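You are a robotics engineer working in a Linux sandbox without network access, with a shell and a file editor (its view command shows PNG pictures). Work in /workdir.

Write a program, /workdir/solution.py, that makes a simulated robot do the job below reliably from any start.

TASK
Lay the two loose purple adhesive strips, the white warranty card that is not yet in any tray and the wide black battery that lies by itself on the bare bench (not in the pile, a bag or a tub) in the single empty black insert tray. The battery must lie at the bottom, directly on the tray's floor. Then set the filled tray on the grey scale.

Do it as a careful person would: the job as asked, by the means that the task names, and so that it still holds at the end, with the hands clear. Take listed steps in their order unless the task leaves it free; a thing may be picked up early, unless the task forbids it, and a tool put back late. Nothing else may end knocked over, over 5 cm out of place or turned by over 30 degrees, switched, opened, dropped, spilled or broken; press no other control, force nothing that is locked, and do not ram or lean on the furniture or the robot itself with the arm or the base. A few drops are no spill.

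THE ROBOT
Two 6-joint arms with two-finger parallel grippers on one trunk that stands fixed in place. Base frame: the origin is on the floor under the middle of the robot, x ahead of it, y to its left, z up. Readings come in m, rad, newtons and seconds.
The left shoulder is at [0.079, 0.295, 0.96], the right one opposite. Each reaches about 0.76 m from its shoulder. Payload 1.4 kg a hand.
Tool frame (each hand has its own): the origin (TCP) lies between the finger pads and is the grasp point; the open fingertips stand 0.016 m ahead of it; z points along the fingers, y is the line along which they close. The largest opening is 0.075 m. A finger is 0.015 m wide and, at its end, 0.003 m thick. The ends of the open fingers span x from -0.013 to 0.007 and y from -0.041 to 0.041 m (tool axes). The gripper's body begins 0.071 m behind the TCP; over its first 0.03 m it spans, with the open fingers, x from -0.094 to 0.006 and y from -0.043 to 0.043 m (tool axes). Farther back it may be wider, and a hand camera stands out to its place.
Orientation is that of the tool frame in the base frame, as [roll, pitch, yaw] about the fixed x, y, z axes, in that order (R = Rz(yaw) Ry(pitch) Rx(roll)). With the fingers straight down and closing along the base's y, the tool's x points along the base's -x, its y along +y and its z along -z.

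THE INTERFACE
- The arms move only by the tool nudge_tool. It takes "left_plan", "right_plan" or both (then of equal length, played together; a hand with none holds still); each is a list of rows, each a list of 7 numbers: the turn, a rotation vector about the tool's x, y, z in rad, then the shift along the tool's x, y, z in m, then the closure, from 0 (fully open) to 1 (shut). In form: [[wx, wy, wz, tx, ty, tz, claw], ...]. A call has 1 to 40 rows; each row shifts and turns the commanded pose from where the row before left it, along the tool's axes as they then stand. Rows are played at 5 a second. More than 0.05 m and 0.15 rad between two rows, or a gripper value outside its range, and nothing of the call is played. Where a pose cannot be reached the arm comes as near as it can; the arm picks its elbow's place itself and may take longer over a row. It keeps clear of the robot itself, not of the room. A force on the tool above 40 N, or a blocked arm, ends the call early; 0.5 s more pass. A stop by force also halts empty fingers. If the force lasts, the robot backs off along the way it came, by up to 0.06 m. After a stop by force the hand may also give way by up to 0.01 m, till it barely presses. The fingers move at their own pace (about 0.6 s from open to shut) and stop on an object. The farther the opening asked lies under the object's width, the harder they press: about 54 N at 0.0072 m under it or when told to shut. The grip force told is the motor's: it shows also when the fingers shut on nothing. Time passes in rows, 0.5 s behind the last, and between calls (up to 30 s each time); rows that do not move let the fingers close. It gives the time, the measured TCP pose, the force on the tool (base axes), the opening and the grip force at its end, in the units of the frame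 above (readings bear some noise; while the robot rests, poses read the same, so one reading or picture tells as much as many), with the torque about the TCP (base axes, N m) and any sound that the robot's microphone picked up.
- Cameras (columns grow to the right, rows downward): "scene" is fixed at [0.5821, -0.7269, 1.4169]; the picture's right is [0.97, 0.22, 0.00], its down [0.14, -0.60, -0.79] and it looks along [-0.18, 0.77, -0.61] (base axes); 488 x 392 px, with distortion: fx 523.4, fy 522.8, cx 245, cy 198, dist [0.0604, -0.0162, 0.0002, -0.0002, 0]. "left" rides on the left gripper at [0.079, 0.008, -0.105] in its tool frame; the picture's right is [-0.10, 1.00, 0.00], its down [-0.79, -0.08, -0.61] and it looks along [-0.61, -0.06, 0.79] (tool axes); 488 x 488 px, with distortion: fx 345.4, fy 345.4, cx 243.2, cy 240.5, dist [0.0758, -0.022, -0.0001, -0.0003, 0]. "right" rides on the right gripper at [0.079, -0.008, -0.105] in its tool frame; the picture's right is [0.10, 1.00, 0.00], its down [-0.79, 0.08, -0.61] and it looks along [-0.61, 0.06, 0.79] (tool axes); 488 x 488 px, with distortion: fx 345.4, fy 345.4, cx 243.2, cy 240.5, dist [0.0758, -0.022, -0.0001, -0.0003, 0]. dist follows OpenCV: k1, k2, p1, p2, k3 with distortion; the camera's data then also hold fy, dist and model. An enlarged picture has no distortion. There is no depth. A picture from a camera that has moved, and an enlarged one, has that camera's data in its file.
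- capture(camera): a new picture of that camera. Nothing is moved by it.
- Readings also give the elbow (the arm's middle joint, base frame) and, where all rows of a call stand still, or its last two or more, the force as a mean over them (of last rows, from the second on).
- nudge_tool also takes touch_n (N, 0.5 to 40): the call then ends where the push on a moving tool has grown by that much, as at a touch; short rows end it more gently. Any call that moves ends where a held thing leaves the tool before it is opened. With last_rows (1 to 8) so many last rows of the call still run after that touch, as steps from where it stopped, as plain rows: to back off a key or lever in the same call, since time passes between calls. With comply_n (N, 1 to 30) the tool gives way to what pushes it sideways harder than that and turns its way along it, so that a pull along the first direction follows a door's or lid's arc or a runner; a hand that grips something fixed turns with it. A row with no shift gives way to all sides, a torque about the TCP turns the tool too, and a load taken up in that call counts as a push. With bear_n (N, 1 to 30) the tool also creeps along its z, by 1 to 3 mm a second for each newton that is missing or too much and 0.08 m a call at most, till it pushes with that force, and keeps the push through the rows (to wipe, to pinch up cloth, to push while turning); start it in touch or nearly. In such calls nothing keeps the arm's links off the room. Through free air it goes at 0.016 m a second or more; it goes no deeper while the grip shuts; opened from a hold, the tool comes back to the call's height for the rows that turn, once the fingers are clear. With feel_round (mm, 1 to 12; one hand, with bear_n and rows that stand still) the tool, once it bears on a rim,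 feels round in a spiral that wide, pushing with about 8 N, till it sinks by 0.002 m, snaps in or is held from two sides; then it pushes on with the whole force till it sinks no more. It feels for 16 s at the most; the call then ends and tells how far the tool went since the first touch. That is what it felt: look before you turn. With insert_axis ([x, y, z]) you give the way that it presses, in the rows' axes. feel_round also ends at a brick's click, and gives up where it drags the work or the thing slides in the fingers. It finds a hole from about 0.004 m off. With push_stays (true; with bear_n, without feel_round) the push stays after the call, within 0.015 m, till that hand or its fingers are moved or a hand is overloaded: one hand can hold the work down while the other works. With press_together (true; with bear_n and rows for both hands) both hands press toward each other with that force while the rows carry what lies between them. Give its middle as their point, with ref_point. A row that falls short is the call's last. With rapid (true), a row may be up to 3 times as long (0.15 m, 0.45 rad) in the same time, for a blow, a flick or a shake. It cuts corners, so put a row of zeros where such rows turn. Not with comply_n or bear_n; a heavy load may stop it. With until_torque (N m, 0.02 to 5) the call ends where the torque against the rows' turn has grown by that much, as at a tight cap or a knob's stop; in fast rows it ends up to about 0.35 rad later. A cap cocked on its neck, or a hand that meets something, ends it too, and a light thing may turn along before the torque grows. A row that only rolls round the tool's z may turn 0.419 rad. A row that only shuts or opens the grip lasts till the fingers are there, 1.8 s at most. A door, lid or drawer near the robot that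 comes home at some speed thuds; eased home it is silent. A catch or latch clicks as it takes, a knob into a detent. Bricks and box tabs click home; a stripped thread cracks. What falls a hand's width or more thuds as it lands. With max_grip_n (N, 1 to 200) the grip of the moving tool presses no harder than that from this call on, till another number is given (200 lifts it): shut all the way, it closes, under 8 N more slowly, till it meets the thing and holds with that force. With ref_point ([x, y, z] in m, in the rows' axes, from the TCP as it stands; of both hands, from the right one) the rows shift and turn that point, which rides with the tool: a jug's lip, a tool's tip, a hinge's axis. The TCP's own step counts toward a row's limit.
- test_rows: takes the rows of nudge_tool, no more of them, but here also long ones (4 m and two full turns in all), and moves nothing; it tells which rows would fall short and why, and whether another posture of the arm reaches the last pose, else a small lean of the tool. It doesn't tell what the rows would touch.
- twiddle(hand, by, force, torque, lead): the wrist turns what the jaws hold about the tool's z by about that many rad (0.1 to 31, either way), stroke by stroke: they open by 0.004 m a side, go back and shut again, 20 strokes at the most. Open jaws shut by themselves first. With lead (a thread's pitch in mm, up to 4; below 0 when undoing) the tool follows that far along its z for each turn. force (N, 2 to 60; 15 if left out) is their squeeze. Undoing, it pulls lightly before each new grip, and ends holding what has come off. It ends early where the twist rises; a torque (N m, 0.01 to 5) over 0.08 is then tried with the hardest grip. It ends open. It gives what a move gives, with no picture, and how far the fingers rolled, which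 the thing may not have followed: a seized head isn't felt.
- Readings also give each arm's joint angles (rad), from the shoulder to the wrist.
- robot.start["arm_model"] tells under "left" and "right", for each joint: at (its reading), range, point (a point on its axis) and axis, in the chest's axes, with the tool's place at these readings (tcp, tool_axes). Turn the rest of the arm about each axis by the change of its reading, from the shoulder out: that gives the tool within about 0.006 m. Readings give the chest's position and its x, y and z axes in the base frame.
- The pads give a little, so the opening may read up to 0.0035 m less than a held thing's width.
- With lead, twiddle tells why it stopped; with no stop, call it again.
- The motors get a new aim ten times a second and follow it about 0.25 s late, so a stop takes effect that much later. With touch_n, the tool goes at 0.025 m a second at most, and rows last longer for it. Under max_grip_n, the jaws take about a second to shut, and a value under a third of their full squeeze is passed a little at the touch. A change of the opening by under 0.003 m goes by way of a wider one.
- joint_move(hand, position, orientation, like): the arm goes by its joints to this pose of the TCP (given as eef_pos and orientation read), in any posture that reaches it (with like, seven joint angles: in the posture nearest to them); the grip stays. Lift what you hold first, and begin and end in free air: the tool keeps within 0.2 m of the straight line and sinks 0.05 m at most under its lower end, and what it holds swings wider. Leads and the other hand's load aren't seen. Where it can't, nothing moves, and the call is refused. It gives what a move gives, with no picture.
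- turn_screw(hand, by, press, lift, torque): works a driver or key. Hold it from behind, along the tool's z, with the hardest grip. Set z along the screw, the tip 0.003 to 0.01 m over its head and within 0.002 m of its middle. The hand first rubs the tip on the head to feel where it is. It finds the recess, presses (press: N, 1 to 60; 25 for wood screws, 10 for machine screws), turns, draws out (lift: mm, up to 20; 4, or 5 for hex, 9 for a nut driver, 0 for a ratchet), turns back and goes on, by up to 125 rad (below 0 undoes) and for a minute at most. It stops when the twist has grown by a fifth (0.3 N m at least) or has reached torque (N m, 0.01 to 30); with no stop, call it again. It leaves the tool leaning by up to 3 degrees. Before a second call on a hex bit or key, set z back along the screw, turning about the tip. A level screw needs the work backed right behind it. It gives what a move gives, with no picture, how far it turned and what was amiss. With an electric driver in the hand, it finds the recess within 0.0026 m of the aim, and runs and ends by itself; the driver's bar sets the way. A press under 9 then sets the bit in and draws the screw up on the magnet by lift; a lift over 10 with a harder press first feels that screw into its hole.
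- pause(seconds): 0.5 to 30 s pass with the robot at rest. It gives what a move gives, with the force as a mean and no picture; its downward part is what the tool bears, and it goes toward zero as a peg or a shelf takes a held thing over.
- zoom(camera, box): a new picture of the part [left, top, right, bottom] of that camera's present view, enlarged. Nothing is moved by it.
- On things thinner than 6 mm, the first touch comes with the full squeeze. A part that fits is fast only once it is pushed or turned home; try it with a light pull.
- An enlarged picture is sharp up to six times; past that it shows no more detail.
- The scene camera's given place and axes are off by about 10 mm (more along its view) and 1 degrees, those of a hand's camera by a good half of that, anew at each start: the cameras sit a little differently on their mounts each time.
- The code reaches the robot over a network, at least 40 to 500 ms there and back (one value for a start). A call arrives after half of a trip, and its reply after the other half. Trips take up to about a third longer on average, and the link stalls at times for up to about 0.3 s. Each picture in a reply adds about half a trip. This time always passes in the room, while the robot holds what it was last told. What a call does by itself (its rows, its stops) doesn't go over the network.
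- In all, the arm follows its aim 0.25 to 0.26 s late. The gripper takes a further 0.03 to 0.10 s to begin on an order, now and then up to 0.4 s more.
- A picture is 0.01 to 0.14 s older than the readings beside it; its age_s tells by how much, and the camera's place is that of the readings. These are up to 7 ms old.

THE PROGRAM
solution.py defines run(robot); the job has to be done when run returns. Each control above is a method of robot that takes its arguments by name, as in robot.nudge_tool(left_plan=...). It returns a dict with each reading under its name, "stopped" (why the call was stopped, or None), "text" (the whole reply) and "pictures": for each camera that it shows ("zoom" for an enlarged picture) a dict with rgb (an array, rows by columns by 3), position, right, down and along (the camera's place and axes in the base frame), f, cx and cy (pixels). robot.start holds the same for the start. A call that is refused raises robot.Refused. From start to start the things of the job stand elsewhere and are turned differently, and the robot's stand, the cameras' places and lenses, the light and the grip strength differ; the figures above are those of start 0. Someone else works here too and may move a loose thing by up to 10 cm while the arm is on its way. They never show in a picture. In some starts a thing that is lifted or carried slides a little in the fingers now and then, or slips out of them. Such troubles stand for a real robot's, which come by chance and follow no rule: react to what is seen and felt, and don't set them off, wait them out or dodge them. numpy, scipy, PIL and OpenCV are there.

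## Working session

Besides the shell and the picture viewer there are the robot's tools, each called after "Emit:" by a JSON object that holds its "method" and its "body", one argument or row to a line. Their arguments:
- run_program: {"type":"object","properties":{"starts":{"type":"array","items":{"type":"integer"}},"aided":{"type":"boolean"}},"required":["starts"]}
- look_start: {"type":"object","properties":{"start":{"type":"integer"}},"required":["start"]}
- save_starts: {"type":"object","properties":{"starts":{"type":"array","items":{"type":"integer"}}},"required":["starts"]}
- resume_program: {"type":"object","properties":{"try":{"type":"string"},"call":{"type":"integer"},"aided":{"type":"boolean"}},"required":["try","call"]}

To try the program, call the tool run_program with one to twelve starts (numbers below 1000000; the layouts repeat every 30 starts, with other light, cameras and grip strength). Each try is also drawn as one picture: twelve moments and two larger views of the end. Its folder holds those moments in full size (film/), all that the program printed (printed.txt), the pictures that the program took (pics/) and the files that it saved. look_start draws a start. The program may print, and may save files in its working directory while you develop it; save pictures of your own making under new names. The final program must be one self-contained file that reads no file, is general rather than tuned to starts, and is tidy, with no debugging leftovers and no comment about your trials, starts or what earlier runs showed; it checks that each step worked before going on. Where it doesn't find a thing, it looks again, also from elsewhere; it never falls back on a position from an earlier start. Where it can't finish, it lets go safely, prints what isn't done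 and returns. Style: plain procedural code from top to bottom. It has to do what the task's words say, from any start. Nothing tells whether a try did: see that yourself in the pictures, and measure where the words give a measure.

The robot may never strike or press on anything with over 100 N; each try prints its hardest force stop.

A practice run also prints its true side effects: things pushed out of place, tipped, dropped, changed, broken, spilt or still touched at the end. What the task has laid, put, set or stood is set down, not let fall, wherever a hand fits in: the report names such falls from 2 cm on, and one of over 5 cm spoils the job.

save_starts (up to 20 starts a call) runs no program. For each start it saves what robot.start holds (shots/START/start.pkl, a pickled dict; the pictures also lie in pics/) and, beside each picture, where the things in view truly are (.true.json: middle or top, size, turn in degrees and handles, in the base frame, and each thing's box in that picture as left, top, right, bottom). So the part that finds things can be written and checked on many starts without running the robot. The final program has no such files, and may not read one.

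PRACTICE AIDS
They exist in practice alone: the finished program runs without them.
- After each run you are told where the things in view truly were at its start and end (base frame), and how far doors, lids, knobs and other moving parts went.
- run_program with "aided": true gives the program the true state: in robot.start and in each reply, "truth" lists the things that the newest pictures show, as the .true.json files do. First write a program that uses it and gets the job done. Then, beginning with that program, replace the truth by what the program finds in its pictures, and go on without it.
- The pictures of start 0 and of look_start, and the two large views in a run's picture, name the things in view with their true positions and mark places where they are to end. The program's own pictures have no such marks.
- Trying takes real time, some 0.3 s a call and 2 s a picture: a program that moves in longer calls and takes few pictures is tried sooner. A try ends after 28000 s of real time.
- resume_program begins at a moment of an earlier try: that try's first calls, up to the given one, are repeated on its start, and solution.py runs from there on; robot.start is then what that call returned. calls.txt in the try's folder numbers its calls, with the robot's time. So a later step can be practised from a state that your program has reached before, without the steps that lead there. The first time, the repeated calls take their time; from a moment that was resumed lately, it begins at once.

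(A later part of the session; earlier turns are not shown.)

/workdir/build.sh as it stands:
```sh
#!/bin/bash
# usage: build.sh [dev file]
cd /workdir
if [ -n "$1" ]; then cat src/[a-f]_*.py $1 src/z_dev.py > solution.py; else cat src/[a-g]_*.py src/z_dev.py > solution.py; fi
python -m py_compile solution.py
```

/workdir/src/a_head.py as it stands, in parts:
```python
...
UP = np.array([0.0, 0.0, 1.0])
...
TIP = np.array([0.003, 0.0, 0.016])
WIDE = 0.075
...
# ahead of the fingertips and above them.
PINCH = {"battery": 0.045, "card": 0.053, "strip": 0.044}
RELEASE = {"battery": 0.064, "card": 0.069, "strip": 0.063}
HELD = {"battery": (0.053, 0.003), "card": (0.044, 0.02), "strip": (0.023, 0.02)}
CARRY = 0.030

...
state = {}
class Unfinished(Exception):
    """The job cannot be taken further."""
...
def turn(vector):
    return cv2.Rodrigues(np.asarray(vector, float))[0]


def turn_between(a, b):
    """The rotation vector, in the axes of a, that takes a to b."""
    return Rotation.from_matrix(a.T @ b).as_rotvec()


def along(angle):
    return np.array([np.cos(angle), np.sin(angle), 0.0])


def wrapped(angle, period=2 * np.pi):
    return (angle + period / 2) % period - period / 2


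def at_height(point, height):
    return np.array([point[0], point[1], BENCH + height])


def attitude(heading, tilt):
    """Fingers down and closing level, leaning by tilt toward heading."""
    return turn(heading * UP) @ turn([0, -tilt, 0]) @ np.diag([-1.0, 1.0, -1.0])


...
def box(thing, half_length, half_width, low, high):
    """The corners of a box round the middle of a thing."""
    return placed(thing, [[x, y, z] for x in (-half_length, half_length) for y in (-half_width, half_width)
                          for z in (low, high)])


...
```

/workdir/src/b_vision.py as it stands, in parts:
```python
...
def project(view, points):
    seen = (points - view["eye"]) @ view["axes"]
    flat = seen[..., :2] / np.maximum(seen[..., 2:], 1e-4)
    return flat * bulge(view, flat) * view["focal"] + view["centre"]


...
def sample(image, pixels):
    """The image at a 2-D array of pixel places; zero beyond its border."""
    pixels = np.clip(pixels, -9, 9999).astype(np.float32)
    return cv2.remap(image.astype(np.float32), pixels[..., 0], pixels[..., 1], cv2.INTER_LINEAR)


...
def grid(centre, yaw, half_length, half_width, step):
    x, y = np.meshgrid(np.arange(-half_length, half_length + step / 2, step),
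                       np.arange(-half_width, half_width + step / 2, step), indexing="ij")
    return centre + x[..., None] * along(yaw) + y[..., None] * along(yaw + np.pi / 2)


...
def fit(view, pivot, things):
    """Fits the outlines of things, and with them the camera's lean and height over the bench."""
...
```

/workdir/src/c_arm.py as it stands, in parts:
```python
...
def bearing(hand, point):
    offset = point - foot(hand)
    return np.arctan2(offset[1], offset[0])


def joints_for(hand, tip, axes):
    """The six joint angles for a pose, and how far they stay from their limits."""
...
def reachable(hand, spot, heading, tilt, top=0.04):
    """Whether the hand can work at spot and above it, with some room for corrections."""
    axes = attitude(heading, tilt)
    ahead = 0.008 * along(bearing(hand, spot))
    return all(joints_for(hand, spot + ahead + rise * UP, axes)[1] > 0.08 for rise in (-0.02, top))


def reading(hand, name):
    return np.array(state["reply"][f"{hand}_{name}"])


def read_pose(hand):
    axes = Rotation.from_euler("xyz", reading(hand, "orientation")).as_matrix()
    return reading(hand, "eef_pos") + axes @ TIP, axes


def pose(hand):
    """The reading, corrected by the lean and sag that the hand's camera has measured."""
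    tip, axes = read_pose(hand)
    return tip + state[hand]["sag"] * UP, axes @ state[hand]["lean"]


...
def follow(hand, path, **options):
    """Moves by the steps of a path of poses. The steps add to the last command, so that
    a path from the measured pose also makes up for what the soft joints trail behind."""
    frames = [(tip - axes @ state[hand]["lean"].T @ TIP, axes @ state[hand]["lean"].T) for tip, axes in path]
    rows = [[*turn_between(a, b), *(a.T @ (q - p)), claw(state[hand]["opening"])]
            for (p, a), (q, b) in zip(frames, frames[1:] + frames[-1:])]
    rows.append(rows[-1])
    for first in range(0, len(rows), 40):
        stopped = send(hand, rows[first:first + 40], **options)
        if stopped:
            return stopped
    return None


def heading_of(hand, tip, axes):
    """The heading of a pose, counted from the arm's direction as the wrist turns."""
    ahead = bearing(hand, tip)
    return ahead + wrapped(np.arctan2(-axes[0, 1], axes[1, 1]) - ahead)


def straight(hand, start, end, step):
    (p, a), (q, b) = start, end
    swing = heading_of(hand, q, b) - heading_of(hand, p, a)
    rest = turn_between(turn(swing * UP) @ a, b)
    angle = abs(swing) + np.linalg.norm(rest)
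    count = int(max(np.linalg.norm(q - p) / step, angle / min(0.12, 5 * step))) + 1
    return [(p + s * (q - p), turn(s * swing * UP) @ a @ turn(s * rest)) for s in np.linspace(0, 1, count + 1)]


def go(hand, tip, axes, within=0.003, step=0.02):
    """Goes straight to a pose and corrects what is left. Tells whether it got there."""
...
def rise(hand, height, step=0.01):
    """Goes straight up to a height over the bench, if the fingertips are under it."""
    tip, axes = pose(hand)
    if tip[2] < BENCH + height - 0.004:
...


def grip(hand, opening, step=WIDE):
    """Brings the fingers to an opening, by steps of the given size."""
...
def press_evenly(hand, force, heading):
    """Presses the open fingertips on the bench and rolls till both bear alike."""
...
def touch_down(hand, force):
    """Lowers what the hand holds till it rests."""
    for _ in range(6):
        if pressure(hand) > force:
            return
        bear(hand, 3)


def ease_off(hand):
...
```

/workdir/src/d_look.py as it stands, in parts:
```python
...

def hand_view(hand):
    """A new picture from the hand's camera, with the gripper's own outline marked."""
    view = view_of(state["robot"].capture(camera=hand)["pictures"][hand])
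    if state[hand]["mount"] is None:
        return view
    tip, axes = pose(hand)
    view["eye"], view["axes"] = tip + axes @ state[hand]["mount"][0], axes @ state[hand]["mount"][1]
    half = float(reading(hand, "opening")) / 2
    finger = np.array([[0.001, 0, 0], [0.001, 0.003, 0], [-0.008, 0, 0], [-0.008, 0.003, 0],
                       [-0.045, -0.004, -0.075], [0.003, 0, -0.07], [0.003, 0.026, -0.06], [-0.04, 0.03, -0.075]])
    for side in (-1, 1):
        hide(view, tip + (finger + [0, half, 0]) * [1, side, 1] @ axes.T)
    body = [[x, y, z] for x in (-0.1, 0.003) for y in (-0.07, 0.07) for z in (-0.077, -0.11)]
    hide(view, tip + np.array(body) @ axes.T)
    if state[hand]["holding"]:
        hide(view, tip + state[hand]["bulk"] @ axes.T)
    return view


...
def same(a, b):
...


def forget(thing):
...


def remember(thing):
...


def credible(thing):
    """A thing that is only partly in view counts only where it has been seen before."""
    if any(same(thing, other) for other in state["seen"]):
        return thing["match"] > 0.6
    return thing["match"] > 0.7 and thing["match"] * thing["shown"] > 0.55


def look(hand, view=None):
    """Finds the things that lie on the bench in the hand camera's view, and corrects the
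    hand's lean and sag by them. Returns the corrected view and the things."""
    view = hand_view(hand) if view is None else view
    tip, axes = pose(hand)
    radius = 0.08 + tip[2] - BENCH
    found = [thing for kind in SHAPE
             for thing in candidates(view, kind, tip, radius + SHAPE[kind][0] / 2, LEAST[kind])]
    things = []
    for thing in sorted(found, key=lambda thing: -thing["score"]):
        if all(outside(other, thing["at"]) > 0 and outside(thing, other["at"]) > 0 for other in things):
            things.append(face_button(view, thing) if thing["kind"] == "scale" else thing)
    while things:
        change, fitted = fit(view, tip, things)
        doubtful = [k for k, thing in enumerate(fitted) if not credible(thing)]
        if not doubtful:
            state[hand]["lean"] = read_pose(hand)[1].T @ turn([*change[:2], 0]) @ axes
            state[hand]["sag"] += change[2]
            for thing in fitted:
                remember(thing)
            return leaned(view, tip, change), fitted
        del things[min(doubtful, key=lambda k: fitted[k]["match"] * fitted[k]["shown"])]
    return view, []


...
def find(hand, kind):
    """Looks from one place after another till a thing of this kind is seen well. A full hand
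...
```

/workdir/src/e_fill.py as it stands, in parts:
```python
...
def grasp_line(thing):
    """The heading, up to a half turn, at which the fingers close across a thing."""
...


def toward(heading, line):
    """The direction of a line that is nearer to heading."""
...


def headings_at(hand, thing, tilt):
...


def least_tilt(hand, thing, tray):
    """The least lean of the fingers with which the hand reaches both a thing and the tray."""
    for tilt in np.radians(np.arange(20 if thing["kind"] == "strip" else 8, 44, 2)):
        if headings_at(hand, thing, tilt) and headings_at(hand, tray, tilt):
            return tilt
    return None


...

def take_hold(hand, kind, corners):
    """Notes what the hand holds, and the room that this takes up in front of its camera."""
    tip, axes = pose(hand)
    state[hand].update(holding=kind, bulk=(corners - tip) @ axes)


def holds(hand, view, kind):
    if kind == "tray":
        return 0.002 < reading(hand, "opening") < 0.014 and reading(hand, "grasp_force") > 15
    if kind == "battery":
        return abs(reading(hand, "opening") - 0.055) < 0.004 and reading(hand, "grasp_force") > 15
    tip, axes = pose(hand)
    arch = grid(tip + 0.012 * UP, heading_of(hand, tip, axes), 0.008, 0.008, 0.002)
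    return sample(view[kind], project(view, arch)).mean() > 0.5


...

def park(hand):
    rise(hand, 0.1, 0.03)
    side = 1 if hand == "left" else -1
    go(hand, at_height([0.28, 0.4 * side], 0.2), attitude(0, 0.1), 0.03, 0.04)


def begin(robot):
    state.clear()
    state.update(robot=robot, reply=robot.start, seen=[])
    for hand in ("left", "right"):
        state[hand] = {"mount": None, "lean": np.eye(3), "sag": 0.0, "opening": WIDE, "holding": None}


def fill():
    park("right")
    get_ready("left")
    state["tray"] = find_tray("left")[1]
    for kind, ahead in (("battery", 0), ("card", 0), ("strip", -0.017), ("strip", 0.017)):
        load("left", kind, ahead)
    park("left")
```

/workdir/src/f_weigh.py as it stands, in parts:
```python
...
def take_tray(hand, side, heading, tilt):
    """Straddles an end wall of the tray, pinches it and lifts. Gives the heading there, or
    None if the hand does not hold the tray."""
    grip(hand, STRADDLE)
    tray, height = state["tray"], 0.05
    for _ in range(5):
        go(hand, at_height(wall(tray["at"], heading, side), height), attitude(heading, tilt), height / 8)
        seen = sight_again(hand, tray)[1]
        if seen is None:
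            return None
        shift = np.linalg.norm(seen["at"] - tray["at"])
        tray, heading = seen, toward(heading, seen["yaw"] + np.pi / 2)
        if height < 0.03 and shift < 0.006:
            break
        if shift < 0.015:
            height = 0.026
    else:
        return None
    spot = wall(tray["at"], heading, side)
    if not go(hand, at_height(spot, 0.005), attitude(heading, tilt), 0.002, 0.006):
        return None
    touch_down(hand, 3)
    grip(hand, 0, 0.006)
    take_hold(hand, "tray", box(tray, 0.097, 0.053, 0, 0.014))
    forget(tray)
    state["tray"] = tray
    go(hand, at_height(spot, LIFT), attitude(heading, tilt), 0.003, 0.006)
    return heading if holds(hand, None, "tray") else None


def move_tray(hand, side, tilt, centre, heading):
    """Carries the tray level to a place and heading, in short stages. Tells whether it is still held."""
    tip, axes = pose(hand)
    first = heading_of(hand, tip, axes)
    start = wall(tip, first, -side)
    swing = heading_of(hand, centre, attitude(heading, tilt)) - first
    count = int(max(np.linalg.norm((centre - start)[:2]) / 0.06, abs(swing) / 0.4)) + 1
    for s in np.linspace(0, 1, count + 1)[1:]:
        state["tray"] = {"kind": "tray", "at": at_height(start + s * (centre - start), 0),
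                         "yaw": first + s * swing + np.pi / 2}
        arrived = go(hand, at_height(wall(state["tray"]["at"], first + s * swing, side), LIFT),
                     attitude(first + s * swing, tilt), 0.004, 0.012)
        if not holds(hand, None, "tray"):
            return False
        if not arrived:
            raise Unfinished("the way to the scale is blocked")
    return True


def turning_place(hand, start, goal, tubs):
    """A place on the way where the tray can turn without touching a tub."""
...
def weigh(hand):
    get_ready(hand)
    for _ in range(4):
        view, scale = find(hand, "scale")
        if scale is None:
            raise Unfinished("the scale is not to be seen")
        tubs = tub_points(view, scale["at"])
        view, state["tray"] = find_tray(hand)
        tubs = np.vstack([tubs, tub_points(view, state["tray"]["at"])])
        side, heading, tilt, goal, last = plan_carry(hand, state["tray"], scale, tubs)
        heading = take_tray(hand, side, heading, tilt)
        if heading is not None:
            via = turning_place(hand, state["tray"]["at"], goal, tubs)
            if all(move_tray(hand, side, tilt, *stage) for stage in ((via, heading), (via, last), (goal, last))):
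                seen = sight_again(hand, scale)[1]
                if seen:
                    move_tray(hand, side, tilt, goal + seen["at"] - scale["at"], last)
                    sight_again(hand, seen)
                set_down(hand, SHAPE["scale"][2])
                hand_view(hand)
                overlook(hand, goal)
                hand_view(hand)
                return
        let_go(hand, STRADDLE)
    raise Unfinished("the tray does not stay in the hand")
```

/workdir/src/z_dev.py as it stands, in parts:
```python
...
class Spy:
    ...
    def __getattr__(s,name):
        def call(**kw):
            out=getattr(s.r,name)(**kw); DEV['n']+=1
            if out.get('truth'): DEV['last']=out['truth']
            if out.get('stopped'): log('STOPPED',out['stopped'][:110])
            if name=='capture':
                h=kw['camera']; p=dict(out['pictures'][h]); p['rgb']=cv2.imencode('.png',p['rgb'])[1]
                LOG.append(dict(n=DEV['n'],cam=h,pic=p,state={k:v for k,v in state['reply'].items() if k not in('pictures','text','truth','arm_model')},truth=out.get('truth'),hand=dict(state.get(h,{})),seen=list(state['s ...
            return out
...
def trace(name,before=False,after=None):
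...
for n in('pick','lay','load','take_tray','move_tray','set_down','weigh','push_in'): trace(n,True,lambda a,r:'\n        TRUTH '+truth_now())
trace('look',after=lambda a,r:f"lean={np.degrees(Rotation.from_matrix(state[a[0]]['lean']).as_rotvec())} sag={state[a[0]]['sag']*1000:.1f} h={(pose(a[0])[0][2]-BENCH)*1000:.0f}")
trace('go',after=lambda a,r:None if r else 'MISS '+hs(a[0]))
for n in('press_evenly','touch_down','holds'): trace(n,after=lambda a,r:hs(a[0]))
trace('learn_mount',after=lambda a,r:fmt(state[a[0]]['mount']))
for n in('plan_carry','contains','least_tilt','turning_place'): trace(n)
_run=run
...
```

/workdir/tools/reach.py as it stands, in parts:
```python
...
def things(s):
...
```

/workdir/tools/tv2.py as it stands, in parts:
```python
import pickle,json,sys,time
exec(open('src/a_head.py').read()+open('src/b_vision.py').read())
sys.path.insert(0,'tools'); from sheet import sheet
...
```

View /workdir/view/m.png

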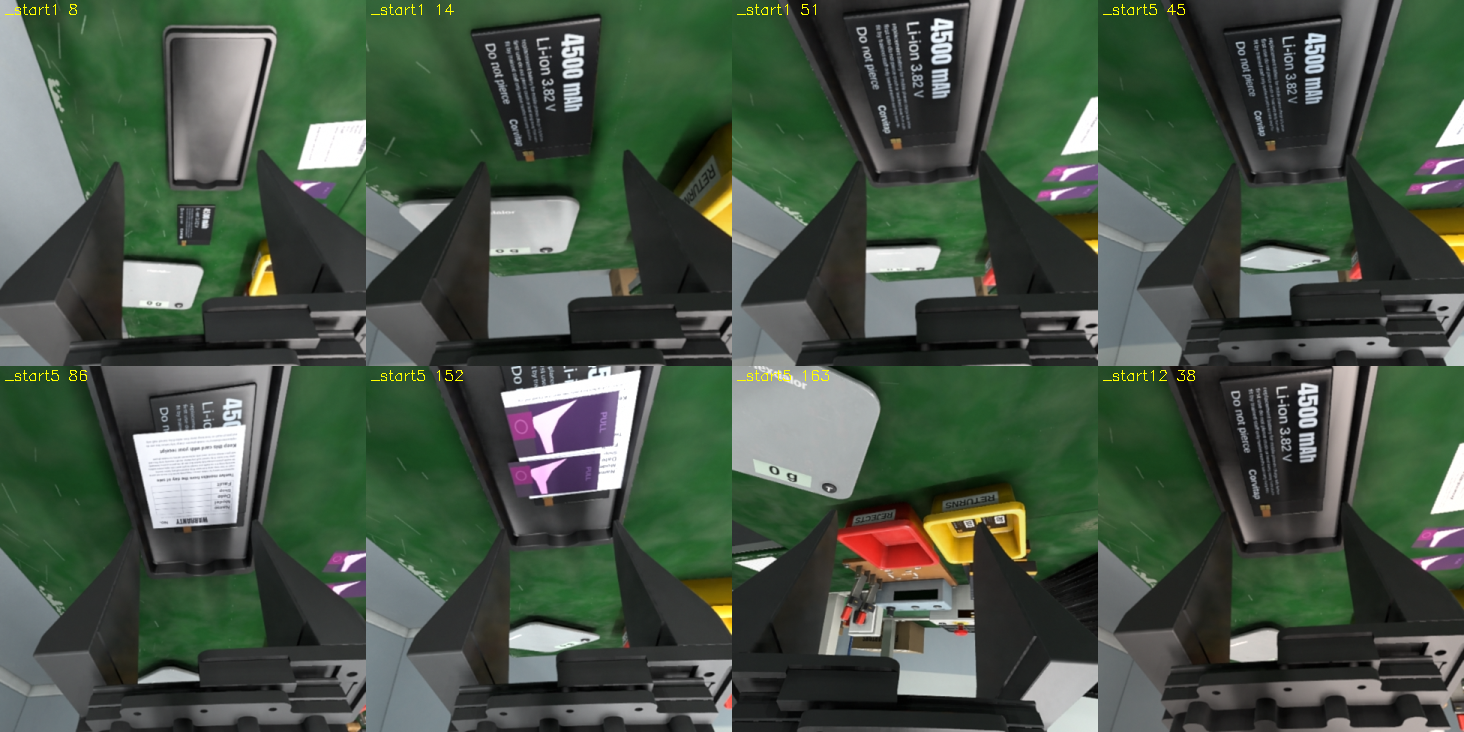

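```bash
cd /workdir && cp -r src dev/src_v1 && python - <<'EOF'
import re
def sub(path, old, new):
    s=open(path).read(); assert s.count(old)==1,(path,old,s.count(old)); open(path,'w').write(s.replace(old,new))
A='src/c_arm.py'
sub(A,'''    return all(joints_for(hand, spot + ahead + rise * UP, axes)[1] > 0.08 for rise in (-0.02, top))
''','''    return all(joints_for(hand, *as_read(hand, spot + ahead + rise * UP, axes))[1] > 0.08 for rise in (-0.02, top))
''')
sub(A,'''def pose(hand):
    """The reading, corrected by the lean and sag that the hand's camera has measured."""
    tip, axes = read_pose(hand)
    return tip + state[hand]["sag"] * UP, axes @ state[hand]["lean"]
''','''def lean(hand, tip):
    """How the hand truly leans from its reading. The lean turns with the arm."""
    return turn(turn(bearing(hand, tip) * UP) @ state[hand]["lean"])


def pose(hand):
    """The reading, corrected by the lean and sag that the hand's camera has measured."""
    tip, axes = read_pose(hand)
    return tip + state[hand]["sag"] * UP, lean(hand, tip) @ axes


def as_read(hand, tip, axes):
    return tip - state[hand]["sag"] * UP, lean(hand, tip).T @ axes
''')
sub(A,'''    frames = [(tip - axes @ state[hand]["lean"].T @ TIP, axes @ state[hand]["lean"].T) for tip, axes in path]
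''','''    frames = [(tip - axes @ TIP, axes) for tip, axes in (as_read(hand, *step) for step in path)]
''')
sub(A,'''    (p, a), (q, b) = start, end
    swing = heading_of(hand, q, b) - heading_of(hand, p, a)
    rest = turn_between(turn(swing * UP) @ a, b)
    angle = abs(swing) + np.linalg.norm(rest)
    count = int(max(np.linalg.norm(q - p) / step, angle / min(0.12, 5 * step))) + 1
    return [(p + s * (q - p), turn(s * swing * UP) @ a @ turn(s * rest)) for s in np.linspace(0, 1, count + 1)]
''','''    """Poses along a straight way, closer together where the joints have to turn fast."""
    (p, a), (q, b) = start, end
    swing = heading_of(hand, q, b) - heading_of(hand, p, a)
    rest = turn_between(turn(swing * UP) @ a, b)

    def between(s):
        return p + s * (q - p), turn(s * swing * UP) @ a @ turn(s * rest)

    fine = np.linspace(0, 1, 31)
    joints = [joints_for(hand, *as_read(hand, *between(s)))[0][:4] for s in fine]
    even = max(np.linalg.norm(q - p) / step, (abs(swing) + np.linalg.norm(rest)) / min(0.12, 5 * step), 0.1)
    rows = np.r_[0, np.cumsum(np.maximum(np.abs(np.diff(joints, axis=0)).max(1) / (4.5 * step), even / 30))]
    return [between(s) for s in np.interp(np.linspace(0, rows[-1], int(rows[-1]) + 2), rows, fine)]
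''')
sub(A,'''    """Lowers what the hand holds till it rests."""
    for _ in range(6):
''','''    """Lowers what the hand holds till it rests."""
    for _ in range(12):
''')
D='src/d_look.py'
sub(D,'''def look(hand, view=None):
    """Finds the things that lie on the bench in the hand camera's view, and corrects the
    hand's lean and sag by them. Returns the corrected view and the things."""
    view = hand_view(hand) if view is None else view
    tip, axes = pose(hand)
''','''def look(hand, expected=()):
    """Finds the things that lie on the bench in the hand camera's view, and corrects the
    hand's lean and sag by them. Returns the corrected view and the things."""
    view = hand_view(hand)
    tip = pose(hand)[0]
''')
sub(D,'''    for thing in sorted(found, key=lambda thing: -thing["score"]):
''','''    for thing in (*sorted(found, key=lambda thing: -thing["score"]), *expected):
''')
sub(D,'''            state[hand]["lean"] = read_pose(hand)[1].T @ turn([*change[:2], 0]) @ axes
''','''            state[hand]["lean"] = state[hand]["lean"] + turn(-bearing(hand, tip) * UP) @ [*change[:2], 0]
''')
sub(D,'''        return thing["match"] > 0.6
''','''        return thing["match"] > 0.55
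''')
H='src/a_head.py'
sub(H,'"card": 0.053, "strip": 0.044}','"card": 0.046, "strip": 0.045}')
sub(H,'CARRY = 0.030','CARRY = 0.035')
s=open('src/e_fill.py').read()
a=s.index('def least_tilt'); b=s.index('def take_hold')
s=s[:a]+'''def tilt_for(hand, thing, tray):
    """A lean of the fingers with which the hand reaches both a thing and the tray: as slight
    as may be, but so that the arm is not stretched straight."""
    tilts = [tilt for tilt in np.radians(np.arange(4, 45, 2))
             if headings_at(hand, thing, tilt) and headings_at(hand, tray, tilt)]
    return tilts[:3][-1] if tilts else None


def sight_again(hand, thing):
    """The same thing as the hand's camera sees it now, or None if it is no longer there."""
    remember(thing)
    near = [other for other in look(hand, [thing])[1] if same(thing, other)]
    return min(near, key=lambda other: np.linalg.norm(other["at"] - thing["at"]), default=None)


'''+s[b:]
a=s.index('def holds'); b=s.index('def park')
s=s[:a]+'''def grips(hand, narrowest, widest):
    return narrowest < reading(hand, "opening") < widest and reading(hand, "grasp_force") > 15


def let_go(hand, opening, height=0.045):
    grip(hand, opening, 0.003)
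    state[hand]["holding"] = None
    rise(hand, height)


def pick(hand, thing, tilt, force):
    """Stands the fingertips on the bench either side of a thing, closes them on its edges
    and lifts it. A sheet bows up between them. Tells whether it has left the bench."""
    kind = thing["kind"]
    heading = headings_at(hand, thing, tilt)[0]
    grip(hand, WIDE)
    height = 0.036
    for _ in range(5):
        go(hand, at_height(thing["at"], height), attitude(heading, tilt), height / 6)
        seen = sight_again(hand, thing)
        if seen is None:
            return False
        shift = np.linalg.norm(seen["at"] - thing["at"]) + 0.05 * abs(wrapped(grasp_line(seen) - heading, np.pi))
        thing, heading = seen, toward(heading, grasp_line(seen))
        if height < 0.02 and shift < 0.006:
            break
        if shift < 0.015:
            height = 0.014
    else:
        return False
    axes = attitude(heading, tilt)
    if not go(hand, at_height(thing["at"], 0.003), axes, 0.003, 0.008):
        return False
    press_evenly(hand, force, heading)
    grip(hand, PINCH[kind], 0.006 if kind == "battery" else 0.003)
    ease_off(hand)
    half_width = float(reading(hand, "opening")) / 2
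    take_hold(hand, kind, box({"at": pose(hand)[0], "yaw": heading}, HELD[kind][0], half_width, 0, HELD[kind][1]))
    go(hand, at_height(thing["at"], CARRY), axes, 0.008, 0.01)
    if grips(hand, 0.051, 0.059) if kind == "battery" else not left_behind(hand, thing):
        forget(thing)
        return True
    go(hand, at_height(thing["at"], 0.008), axes, 0.004, 0.01)
    let_go(hand, WIDE)
    return False


def left_behind(hand, thing):
    """Whether a sheet still lies flat under the lifted fingers."""
    view = hand_view(hand, False)
    fitted = fit(view, pose(hand)[0], [thing])[1][0]
    return fitted["match"] * fitted["shown"] > 0.6 and np.linalg.norm(fitted["at"] - thing["at"]) < 0.015


def line_up(hand, tilt, ahead):
    """Brings a full hand low over the tray, by way of a place from which its near end shows.
    Gives the heading there."""
    for _ in range(3):
        headings = headings_at(hand, state["tray"], tilt)
        if not headings:
            raise Unfinished("the tray is out of reach")
        heading = headings[0]
        for offset in (-0.04, ahead):
            go(hand, at_height(state["tray"]["at"] + offset * along(heading), CARRY), attitude(heading, tilt), 0.005)
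            seen = sight_again(hand, state["tray"])
            if seen is None:
                find_tray(hand)
                break
            shift = np.linalg.norm(seen["at"] - state["tray"]["at"])
            state["tray"], heading = seen, toward(heading, seen["yaw"])
        else:
            if shift < 0.01:
                return heading
    raise Unfinished("the hand cannot be lined up with the tray")


def lay(hand, tilt, ahead):
    """Sets the battery on the tray's floor, or lets a sheet go just over what lies there,
    so that the fingertips drag nothing."""
    kind = state[hand]["holding"]
    heading = line_up(hand, tilt, ahead)
    if kind != "battery" or grips(hand, 0.051, 0.059):
        spot = state["tray"]["at"] + ahead * along(heading)
        go(hand, at_height(spot, 0.02), attitude(heading, tilt), 0.002, 0.008)
        go(hand, at_height(spot, 0.005 if kind == "battery" else 0.0115), attitude(heading, tilt), 0.0025, 0.005)
        if kind == "battery":
            touch_down(hand, 4)
    let_go(hand, RELEASE[kind])


def find_tray(hand):
    view, tray = find(hand, "tray")
    if tray is None:
        raise Unfinished("the tray is not to be seen")
    state["tray"] = tray
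    return view


def signs(view, kind):
    """The area of the tray's floor that shows the mark of a kind: print, white or purple."""
    floor = project(view, grid(state["tray"]["at"] + 0.006 * UP, state["tray"]["yaw"], 0.078, 0.038, 0.001))
    if kind == "battery":
        light = sample(view["rgb"].min(-1), floor)
        return (light > 1.5 * cv2.medianBlur(light.astype(np.uint8), 15) + 15).sum() * 1e-6
    return sample(view["purple" if kind == "strip" else "card"], floor).sum() * 1e-6


def load(hand, kind, places, view):
    """Lays things of a kind at places along the tray, till it shows them all or none of those
    taken up is left on the bench. Gives the last view of the tray."""
    inside = taken = 0
    for attempt in range(4 + 3 * len(places)):
        thing = find(hand, kind)[1]
        if thing is None and taken >= len(places):
            return find_tray(hand)
        if thing is None:
            raise Unfinished(f"no loose {kind} is to be seen")
        tilt = tilt_for(hand, thing, state["tray"])
        if tilt is None:
            raise Unfinished(f"the {kind} is out of reach")
        if pick(hand, thing, tilt, 6 if attempt - taken < 2 else 9):
            before = state["signs"][kind]
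            taken += 1
            lay(hand, tilt, places[inside])
            survey(hand)
            inside += state["signs"][kind] - before > SIGN[kind]
            if inside == len(places):
                return
    raise Unfinished(f"the {kind} does not stay in the hand")


def survey(hand):
    view = find_tray(hand)
    state["signs"] = {kind: signs(view, kind) for kind in SIGN}


'''+s[b:]
s=s.replace('"lean": np.eye(3)','"lean": np.zeros(3)')
s=s.replace('''    state["tray"] = find_tray("left")[1]
    for kind, ahead in (("battery", 0), ("card", 0), ("strip", -0.017), ("strip", 0.017)):
        load("left", kind, ahead)
''','''    survey("left")
    for kind, places in (("battery", [0]), ("card", [0]), ("strip", [-0.017, 0.017])):
        load("left", kind, places)
''')
s=s.replace('def load(hand, kind, places, view):','def load(hand, kind, places):').replace(' Gives the last view of the tray."""','"""').replace('            return find_tray(hand)\n','            return\n')
open('src/e_fill.py','w').write(s)
sub(H,'CARRY = 0.035\n','CARRY = 0.035\n\n# By how much (m^2) the mark of each thing must grow on the tray\'s floor to show that it is in.\nSIGN = {"battery": 150e-6, "card": 1500e-6, "strip": 350e-6}\n')
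sub(D,'def hand_view(hand):','def hand_view(hand, with_load=True):')
sub(D,'''    if state[hand]["holding"]:
        hide''','''    if with_load and state[hand]["holding"]:
        hide''')
F='src/f_weigh.py'
sub(F,'seen = sight_again(hand, tray)[1]','seen = sight_again(hand, tray)')
sub(F,'return heading if holds(hand, None, "tray") else None','return heading if grips(hand, 0.002, 0.014) else None')
sub(F,'if not holds(hand, None, "tray"):','if not grips(hand, 0.002, 0.014):')
sub(F,'view, state["tray"] = find_tray(hand)','view = find_tray(hand)')
sub(F,'seen = sight_again(hand, scale)[1]','seen = sight_again(hand, scale)')
sub(F,'''        if heading is not None:
            via = turning_place(hand, state["tray"]["at"], goal, tubs)
            if all(move_tray(hand, side, tilt, *stage) for stage in ((via, heading), (via, last), (goal, last))):
''','''        if heading is not None:
            via = turning_place(hand, state["tray"]["at"], goal, tubs)
            if all(move_tray(hand, side, tilt, *stage) and (sight_again(hand, scale) or True) for stage in ((via, heading), (via, last), (goal, last))):
''')
Z='src/z_dev.py'
sub(Z,"lean={np.degrees(Rotation.from_matrix(state[a[0]]['lean']).as_rotvec())}","lean={np.degrees(state[a[0]]['lean'][:2])}")
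sub(Z,"('press_evenly','touch_down','holds')","('press_evenly','touch_down','grips','left_behind')")
sub(Z,"'least_tilt','turning_place'): trace(n)","'tilt_for','turning_place'): trace(n)\ntrace('survey',after=lambda a,r:' '.join(f'{k} {v*1e6:.0f}' for k,v in state['signs'].items()))")
sub(Z,"hand=dict(state.get(h,{})),seen=list(state['seen'])","hand=dict(state.get(h,{})),seen=list(state['seen']),tray=state.get('tray')")
EOF
./build.sh
```

```text
(no output)
```

Emit:
{"method": "run_program", "body": {
  "starts": [1,2,3,4,12,27],
  "aided": true
}}

```text
start 1: the program ran to its end; ended at 385 s after 234 calls; force stops 0; side effects: none; picture: runs/025_start1/film.png
truly, at the start (base frame, m): wide battery middle [0.481, -0.057, 0.762], turned -45.0 degrees; insert top [0.359, 0.079, 0.762], turned -45.0 degrees; adhesive strip middle [0.534, 0.11, 0.76], its own corners [[0.503, 0.104, 0.76], [0.522, 0.08, 0.76], [0.565, 0.116, 0.76], [0.546, 0.139, 0.76]], 100% lying open; adhesive strip middle [0.569, 0.081, 0.76], its own corners [[0.54, 0.07, 0.76], [0.562, 0.05, 0.76], [0.599, 0.093, 0.76], [0.576, 0.112, 0.76]], 100% lying open; warranty card middle [0.488, 0.163, 0.76], its own corners [[0.44, 0.156, 0.76], [0.489, 0.114, 0.76], [0.536, 0.17, 0.76], [0.487, 0.211, 0.76]], 100% lying open; insert tray middle [0.361, 0.078, 0.767], turned -45.0 degrees; check scale middle [0.552, -0.223, 0.769], turned 38.0 degrees; phone battery middle [0.566, 0.37, 0.821], turned -173.0 degrees; phone battery middle [0.568, 0.37, 0.816], turned -170.0 degrees; phone battery middle [0.567, 0.366, 0.807], turned -165.0 degrees; phone battery middle [0.569, 0.369, 0.812], turned -169.0 degrees; phone battery middle [0.571, 0.367, 0.803], turned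 -164.0 degrees; phone battery middle [0.571, 0.363, 0.794], turned -156.0 degrees; phone battery middle [0.571, 0.367, 0.798], turned -163.0 degrees; phone battery middle [0.571, 0.361, 0.789], turned -157.0 degrees; phone battery middle [0.571, 0.359, 0.785], turned -157.0 degrees
truly, at the end (base frame, m): wide battery middle [0.561, -0.212, 0.782], turned -90.0 degrees; insert top [0.56, -0.216, 0.78], turned -89.0 degrees; adhesive strip middle [0.556, -0.196, 0.785], its own corners [[0.525, -0.189, 0.785], [0.533, -0.218, 0.785], [0.587, -0.204, 0.785], [0.58, -0.175, 0.785]], 100% lying open; adhesive strip middle [0.56, -0.23, 0.785], its own corners [[0.53, -0.218, 0.785], [0.534, -0.248, 0.785], [0.589, -0.241, 0.785], [0.586, -0.211, 0.785]], 100% lying open; warranty card middle [0.563, -0.212, 0.784], its own corners [[0.586, -0.17, 0.784], [0.524, -0.185, 0.784], [0.54, -0.255, 0.784], [0.603, -0.24, 0.784]], 100% lying open; insert tray middle [0.56, -0.218, 0.785], turned -89.0 degrees; check scale middle [0.552, -0.223, 0.769], turned 38.0 degrees; front filled anti-static bag middle [0.237, 0.634, 0.764]; phone battery middle [0.566, 0.37, 0.821], turned -173.0 degrees; phone battery middle [0.573, 0.403, 0.825], turned -89.0 degrees; phone battery middle [0.568, 0.37, 0.816], turned -170.0 degrees; phone battery middle [0.569, 0.369, 0.812], turned -169.0 degrees; phone battery middle [0.567, 0.366, 0.807], turned -165.0 degrees; phone battery middle [0.571, 0.367, 0.803], turned -164.0 degrees; phone battery middle [0.571, 0.367, 0.798], turned -163.0 degrees; insert tray middle [0.448, 0.651, 0.807], turned -49.0 degrees
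truly, parts that move: check scale tare button slides from 0 (shut) to 2 (open) mm: -0 at the start, -0 to -0 on the way, -0 at the end

start 2: the program ran to its end; ended at 385 s after 235 calls; force stops 0; side effects: none; picture: runs/025_start2/film.png
truly, at the start (base frame, m): wide battery middle [0.445, -0.021, 0.762], turned -45.0 degrees; insert top [0.324, 0.115, 0.762], turned -45.0 degrees; adhesive strip middle [0.498, 0.145, 0.76], its own corners [[0.467, 0.139, 0.76], [0.486, 0.116, 0.76], [0.53, 0.151, 0.76], [0.511, 0.174, 0.76]], 100% lying open; adhesive strip middle [0.534, 0.117, 0.76], its own corners [[0.504, 0.106, 0.76], [0.527, 0.086, 0.76], [0.564, 0.128, 0.76], [0.541, 0.148, 0.76]], 100% lying open; warranty card middle [0.452, 0.198, 0.76], its own corners [[0.405, 0.191, 0.76], [0.454, 0.15, 0.76], [0.5, 0.205, 0.76], [0.451, 0.246, 0.76]], 100% lying open; insert tray middle [0.325, 0.113, 0.767], turned -45.0 degrees; check scale middle [0.583, -0.254, 0.769], turned -61.0 degrees; check scale tare button middle [0.554, -0.33, 0.779], slid to -0.0 (shut 0.0, open 0.002); phone battery middle [0.531, 0.405, 0.821], turned -173.0 degrees; phone battery middle [0.533, 0.406, 0.816], turned -170.0 degrees; phone battery middle [0.532, 0.401, 0.807], turned -165.0 degrees; phone battery middle [0.533, 0.405, 0.812], turned -169.0 degrees; phone battery middle [0.536, 0.403, 0.803], turned -164.0 degrees; phone battery middle [0.535, 0.398, 0.794], turned -156.0 degrees; phone battery middle [0.536, 0.403, 0.798], turned -163.0 degrees; phone battery middle [0.536, 0.397, 0.789], turned -157.0 degrees
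truly, at the end (base frame, m): wide battery middle [0.562, -0.247, 0.782], turned -29.0 degrees; insert top [0.576, -0.254, 0.78], turned -29.0 degrees; adhesive strip middle [0.551, -0.248, 0.785], its own corners [[0.528, -0.27, 0.785], [0.556, -0.279, 0.785], [0.574, -0.226, 0.785], [0.545, -0.217, 0.785]], 100% lying open; adhesive strip middle [0.583, -0.26, 0.785], its own corners [[0.558, -0.281, 0.785], [0.586, -0.292, 0.785], [0.607, -0.24, 0.785], [0.579, -0.229, 0.785]], 100% lying open; warranty card middle [0.571, -0.253, 0.784], its own corners [[0.551, -0.209, 0.784], [0.524, -0.267, 0.784], [0.59, -0.297, 0.784], [0.617, -0.239, 0.784]], 100% lying open; insert tray middle [0.577, -0.255, 0.785], turned -29.0 degrees; check scale middle [0.583, -0.254, 0.769], turned -61.0 degrees; phone battery middle [0.531, 0.405, 0.821], turned -173.0 degrees; phone battery middle [0.533, 0.406, 0.816], turned -170.0 degrees; phone battery middle [0.537, 0.439, 0.825], turned -89.0 degrees; phone battery middle [0.533, 0.405, 0.812], turned -169.0 degrees; phone battery middle [0.532, 0.401, 0.807], turned -165.0 degrees; phone battery middle [0.536, 0.403, 0.803], turned -164.0 degrees; phone battery middle [0.536, 0.403, 0.798], turned -163.0 degrees; phone battery middle [0.535, 0.398, 0.794], turned -156.0 degrees; phone battery middle [0.536, 0.397, 0.789], turned -157.0 degrees
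truly, parts that move: check scale tare button slides from 0 (shut) to 2 (open) mm: -0 at the start, -0 to -0 on the way, -0 at the end

start 3: the program ran to its end; ended at 391 s after 222 calls; force stops 0; side effects: none; picture: runs/025_start3/film.png
truly, at the start (base frame, m): wide battery middle [0.516, -0.092, 0.762], turned -45.0 degrees; insert top [0.395, 0.044, 0.762], turned -45.0 degrees; adhesive strip middle [0.569, 0.074, 0.76], its own corners [[0.538, 0.068, 0.76], [0.557, 0.045, 0.76], [0.6, 0.08, 0.76], [0.582, 0.104, 0.76]], 100% lying open; adhesive strip middle [0.605, 0.046, 0.76], its own corners [[0.575, 0.035, 0.76], [0.598, 0.015, 0.76], [0.634, 0.057, 0.76], [0.612, 0.077, 0.76]], 100% lying open; warranty card middle [0.523, 0.127, 0.76], its own corners [[0.476, 0.12, 0.76], [0.525, 0.079, 0.76], [0.571, 0.134, 0.76], [0.522, 0.175, 0.76]], 100% lying open; insert tray middle [0.396, 0.042, 0.767], turned -45.0 degrees; check scale middle [0.599, -0.251, 0.769], turned -43.0 degrees; check scale tare button middle [0.594, -0.332, 0.779], slid to -0.0 (shut 0.0, open 0.002); phone battery middle [0.68, -0.008, 0.765], turned 45.0 degrees; returns tub middle [0.697, -0.025, 0.785], turned -45.0 degrees; phone battery middle [0.601, 0.334, 0.821], turned -173.0 degrees; phone battery middle [0.604, 0.335, 0.816], turned -170.0 degrees; phone battery middle [0.603, 0.33, 0.807], turned -165.0 degrees; phone battery middle [0.604, 0.334, 0.812], turned -169.0 degrees; phone battery middle [0.713, -0.041, 0.765], turned 46.0 degrees; phone battery middle [0.606, 0.332, 0.803], turned -164.0 degrees
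truly, at the end (base frame, m): wide battery middle [0.596, -0.254, 0.782], turned -16.0 degrees; insert top [0.597, -0.266, 0.78], turned -15.0 degrees; adhesive strip middle [0.616, -0.272, 0.785], its own corners [[0.595, -0.296, 0.785], [0.624, -0.303, 0.785], [0.638, -0.249, 0.785], [0.608, -0.242, 0.785]], 100% lying open; adhesive strip middle [0.579, -0.266, 0.785], its own corners [[0.558, -0.289, 0.785], [0.586, -0.297, 0.785], [0.601, -0.243, 0.785], [0.572, -0.235, 0.785]], 100% lying open; warranty card middle [0.592, -0.268, 0.784], its own corners [[0.567, -0.227, 0.784], [0.549, -0.288, 0.784], [0.618, -0.308, 0.784], [0.636, -0.247, 0.784]], 100% lying open; insert tray middle [0.598, -0.266, 0.785], turned -15.0 degrees; check scale middle [0.599, -0.251, 0.769], turned -43.0 degrees; front filled anti-static bag middle [0.272, 0.599, 0.764]; insert tray middle [0.483, 0.616, 0.807], turned -49.0 degrees; insert tray middle [0.484, 0.614, 0.794], turned -50.0 degrees; insert tray middle [0.482, 0.612, 0.78], turned -49.0 degrees; short battery middle [0.603, 0.385, 0.821], turned -81.0 degrees; insert tray middle [0.483, 0.61, 0.767], turned -50.0 degrees; phone battery middle [0.608, 0.368, 0.825], turned -89.0 degrees; phone battery middle [0.601, 0.334, 0.821], turned -173.0 degrees; phone battery middle [0.604, 0.335, 0.816], turned -170.0 degrees
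truly, parts that move: check scale tare button slides from 0 (shut) to 2 (open) mm: -0 at the start, -0 to -0 on the way, -0 at the end

start 4: the program ran to its end; ended at 385 s after 241 calls; force stops 0; side effects: none; picture: runs/025_start4/film.png
truly, at the start (base frame, m): wide battery middle [0.516, -0.021, 0.762], turned -45.0 degrees; insert top [0.395, 0.115, 0.762], turned -45.0 degrees; adhesive strip middle [0.569, 0.145, 0.76], its own corners [[0.538, 0.139, 0.76], [0.557, 0.116, 0.76], [0.6, 0.151, 0.76], [0.581, 0.174, 0.76]], 100% lying open; adhesive strip middle [0.605, 0.117, 0.76], its own corners [[0.575, 0.106, 0.76], [0.597, 0.086, 0.76], [0.634, 0.128, 0.76], [0.612, 0.148, 0.76]], 100% lying open; warranty card middle [0.523, 0.198, 0.76], its own corners [[0.476, 0.191, 0.76], [0.525, 0.15, 0.76], [0.571, 0.205, 0.76], [0.522, 0.246, 0.76]], 100% lying open; insert tray middle [0.396, 0.113, 0.767], turned -45.0 degrees; check scale middle [0.593, -0.206, 0.769], turned 138.0 degrees; phone battery middle [0.601, 0.405, 0.821], turned -173.0 degrees; phone battery middle [0.603, 0.406, 0.816], turned -170.0 degrees; phone battery middle [0.603, 0.401, 0.807], turned -165.0 degrees; phone battery middle [0.604, 0.405, 0.812], turned -169.0 degrees; phone battery middle [0.606, 0.403, 0.803], turned -164.0 degrees; phone battery middle [0.606, 0.398, 0.794], turned -156.0 degrees; phone battery middle [0.606, 0.403, 0.798], turned -163.0 degrees; phone battery middle [0.606, 0.397, 0.789], turned -157.0 degrees; phone battery middle [0.607, 0.395, 0.785], turned -157.0 degrees
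truly, at the end (base frame, m): wide battery middle [0.578, -0.22, 0.782], turned -11.0 degrees; insert top [0.582, -0.216, 0.78], turned -11.0 degrees; adhesive strip middle [0.575, -0.214, 0.785], its own corners [[0.557, -0.24, 0.785], [0.587, -0.243, 0.785], [0.592, -0.187, 0.785], [0.562, -0.184, 0.785]], 100% lying open; adhesive strip middle [0.608, -0.215, 0.785], its own corners [[0.589, -0.241, 0.785], [0.619, -0.245, 0.785], [0.626, -0.19, 0.785], [0.597, -0.186, 0.785]], 100% lying open; warranty card middle [0.593, -0.212, 0.784], its own corners [[0.562, -0.175, 0.784], [0.553, -0.238, 0.784], [0.624, -0.248, 0.784], [0.633, -0.185, 0.784]], 100% lying open; insert tray middle [0.584, -0.217, 0.785], turned -11.0 degrees; check scale middle [0.603, -0.211, 0.769], turned 128.0 degrees; front filled anti-static bag middle [0.272, 0.67, 0.764]; phone battery middle [0.601, 0.405, 0.821], turned -173.0 degrees; phone battery middle [0.603, 0.406, 0.816], turned -170.0 degrees; phone battery middle [0.608, 0.439, 0.825], turned -89.0 degrees; phone battery middle [0.604, 0.405, 0.812], turned -169.0 degrees; phone battery middle [0.603, 0.401, 0.807], turned -165.0 degrees; phone battery middle [0.606, 0.403, 0.803], turned -164.0 degrees; phone battery middle [0.606, 0.403, 0.798], turned -163.0 degrees; phone battery middle [0.606, 0.398, 0.794], turned -156.0 degrees
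truly, parts that move: check scale tare button slides from 0 (shut) to 2 (open) mm: -0 at the start, -0 to -0 on the way, -0 at the end

start 12: the program ran to its end; ended at 414 s after 278 calls; force stops 0; side effects: none; picture: runs/025_start12/film.png
truly, at the start (base frame, m): wide battery middle [0.481, 0.014, 0.762], turned -45.0 degrees; insert top [0.359, 0.15, 0.762], turned -45.0 degrees; adhesive strip middle [0.534, 0.181, 0.76], its own corners [[0.503, 0.175, 0.76], [0.521, 0.151, 0.76], [0.565, 0.187, 0.76], [0.546, 0.21, 0.76]], 100% lying open; adhesive strip middle [0.569, 0.152, 0.76], its own corners [[0.539, 0.141, 0.76], [0.562, 0.121, 0.76], [0.599, 0.164, 0.76], [0.576, 0.183, 0.76]], 100% lying open; warranty card middle [0.488, 0.234, 0.76], its own corners [[0.44, 0.227, 0.76], [0.489, 0.185, 0.76], [0.535, 0.241, 0.76], [0.486, 0.282, 0.76]], 100% lying open; insert tray middle [0.361, 0.149, 0.767], turned -45.0 degrees; check scale middle [0.583, -0.173, 0.769], turned 76.0 degrees; phone battery middle [0.567, 0.437, 0.807], turned -165.0 degrees; phone battery middle [0.569, 0.44, 0.812], turned -169.0 degrees; phone battery middle [0.57, 0.434, 0.794], turned -156.0 degrees; phone battery middle [0.571, 0.432, 0.789], turned -157.0 degrees; phone battery middle [0.571, 0.438, 0.798], turned -163.0 degrees; phone battery middle [0.571, 0.43, 0.785], turned -157.0 degrees; phone battery middle [0.571, 0.43, 0.78], turned -154.0 degrees; phone battery middle [0.571, 0.428, 0.776], turned -151.0 degrees; phone battery middle [0.571, 0.429, 0.771], turned -150.0 degrees
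truly, at the end (base frame, m): wide battery middle [0.592, -0.164, 0.782], turned -76.0 degrees; insert top [0.592, -0.163, 0.78], turned -76.0 degrees; adhesive strip middle [0.584, -0.146, 0.785], its own corners [[0.553, -0.14, 0.785], [0.562, -0.169, 0.785], [0.615, -0.152, 0.785], [0.607, -0.124, 0.785]], 100% lying open; adhesive strip middle [0.594, -0.178, 0.785], its own corners [[0.563, -0.172, 0.785], [0.572, -0.2, 0.785], [0.625, -0.184, 0.785], [0.617, -0.155, 0.785]], 100% lying open; warranty card middle [0.596, -0.158, 0.784], its own corners [[0.612, -0.113, 0.784], [0.553, -0.136, 0.784], [0.579, -0.203, 0.784], [0.638, -0.18, 0.784]], 100% lying open; insert tray middle [0.592, -0.165, 0.785], turned -76.0 degrees; check scale middle [0.583, -0.173, 0.769], turned 76.0 degrees; phone battery middle [0.571, 0.43, 0.785], turned -157.0 degrees; phone battery middle [0.571, 0.43, 0.78], turned -154.0 degrees; phone battery middle [0.571, 0.428, 0.776], turned -151.0 degrees; phone battery middle [0.571, 0.429, 0.771], turned -150.0 degrees
truly, parts that move: check scale tare button slides from 0 (shut) to 2 (open) mm: -0 at the start, -0 to -0 on the way, -0 at the end

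start 27: the program ran to its end; ended at 73 s after 56 calls; force stops 0; side effects: wide battery is still touched; picture: runs/025_start27/film.png
truly, at the start (base frame, m): wide battery middle [0.552, -0.056, 0.762], turned -45.0 degrees; insert top [0.43, 0.079, 0.762], turned -45.0 degrees; adhesive strip middle [0.605, 0.11, 0.76], its own corners [[0.573, 0.104, 0.76], [0.592, 0.081, 0.76], [0.636, 0.116, 0.76], [0.617, 0.139, 0.76]], 100% lying open; adhesive strip middle [0.64, 0.082, 0.76], its own corners [[0.61, 0.07, 0.76], [0.633, 0.051, 0.76], [0.67, 0.093, 0.76], [0.647, 0.113, 0.76]], 100% lying open; warranty card middle [0.559, 0.163, 0.76], its own corners [[0.511, 0.156, 0.76], [0.56, 0.115, 0.76], [0.606, 0.17, 0.76], [0.557, 0.211, 0.76]], 100% lying open; insert tray middle [0.431, 0.078, 0.767], turned -45.0 degrees; check scale middle [0.719, -0.276, 0.769], turned -150.0 degrees; check scale tare button middle [0.643, -0.249, 0.779], slid to -0.0 (shut 0.0, open 0.002); phone battery middle [0.637, 0.37, 0.821], turned -173.0 degrees; phone battery middle [0.639, 0.37, 0.816], turned -170.0 degrees; phone battery middle [0.638, 0.366, 0.807], turned -165.0 degrees; phone battery middle [0.639, 0.369, 0.812], turned -169.0 degrees; phone battery middle [0.642, 0.367, 0.803], turned -164.0 degrees; phone battery middle [0.641, 0.363, 0.794], turned -156.0 degrees; phone battery middle [0.642, 0.367, 0.798], turned -163.0 degrees; phone battery middle [0.642, 0.361, 0.789], turned -157.0 degrees
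truly, at the end (base frame, m): wide battery middle [0.43, 0.08, 0.795], turned -45.0 degrees; insert top [0.43, 0.079, 0.762], turned -45.0 degrees; adhesive strip middle [0.605, 0.11, 0.76], its own corners [[0.573, 0.104, 0.76], [0.592, 0.081, 0.76], [0.636, 0.116, 0.76], [0.617, 0.139, 0.76]], 100% lying open; adhesive strip middle [0.64, 0.082, 0.76], its own corners [[0.61, 0.07, 0.76], [0.633, 0.051, 0.76], [0.67, 0.093, 0.76], [0.647, 0.113, 0.76]], 100% lying open; warranty card middle [0.559, 0.163, 0.76], its own corners [[0.511, 0.156, 0.76], [0.56, 0.115, 0.76], [0.606, 0.17, 0.76], [0.557, 0.211, 0.76]], 100% lying open; insert tray middle [0.431, 0.078, 0.767], turned -45.0 degrees; check scale middle [0.719, -0.276, 0.769], turned -150.0 degrees; phone battery middle [0.716, 0.027, 0.765], turned 45.0 degrees; returns tub middle [0.732, 0.011, 0.785], turned -45.0 degrees; phone battery middle [0.748, -0.005, 0.765], turned 46.0 degrees; phone battery middle [0.642, 0.358, 0.776], turned -151.0 degrees; phone battery middle [0.641, 0.358, 0.771], turned -150.0 degrees; phone battery middle [0.642, 0.359, 0.785], turned -157.0 degrees; phone battery middle [0.642, 0.36, 0.78], turned -154.0 degrees; phone battery middle [0.642, 0.361, 0.789], turned -157.0 degrees; phone battery middle [0.638, 0.366, 0.807], turned -165.0 degrees
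truly, parts that move: check scale tare button slides from 0 (shut) to 2 (open) mm: -0 at the start, -0 to -0 on the way, -0 at the end
EXC
```

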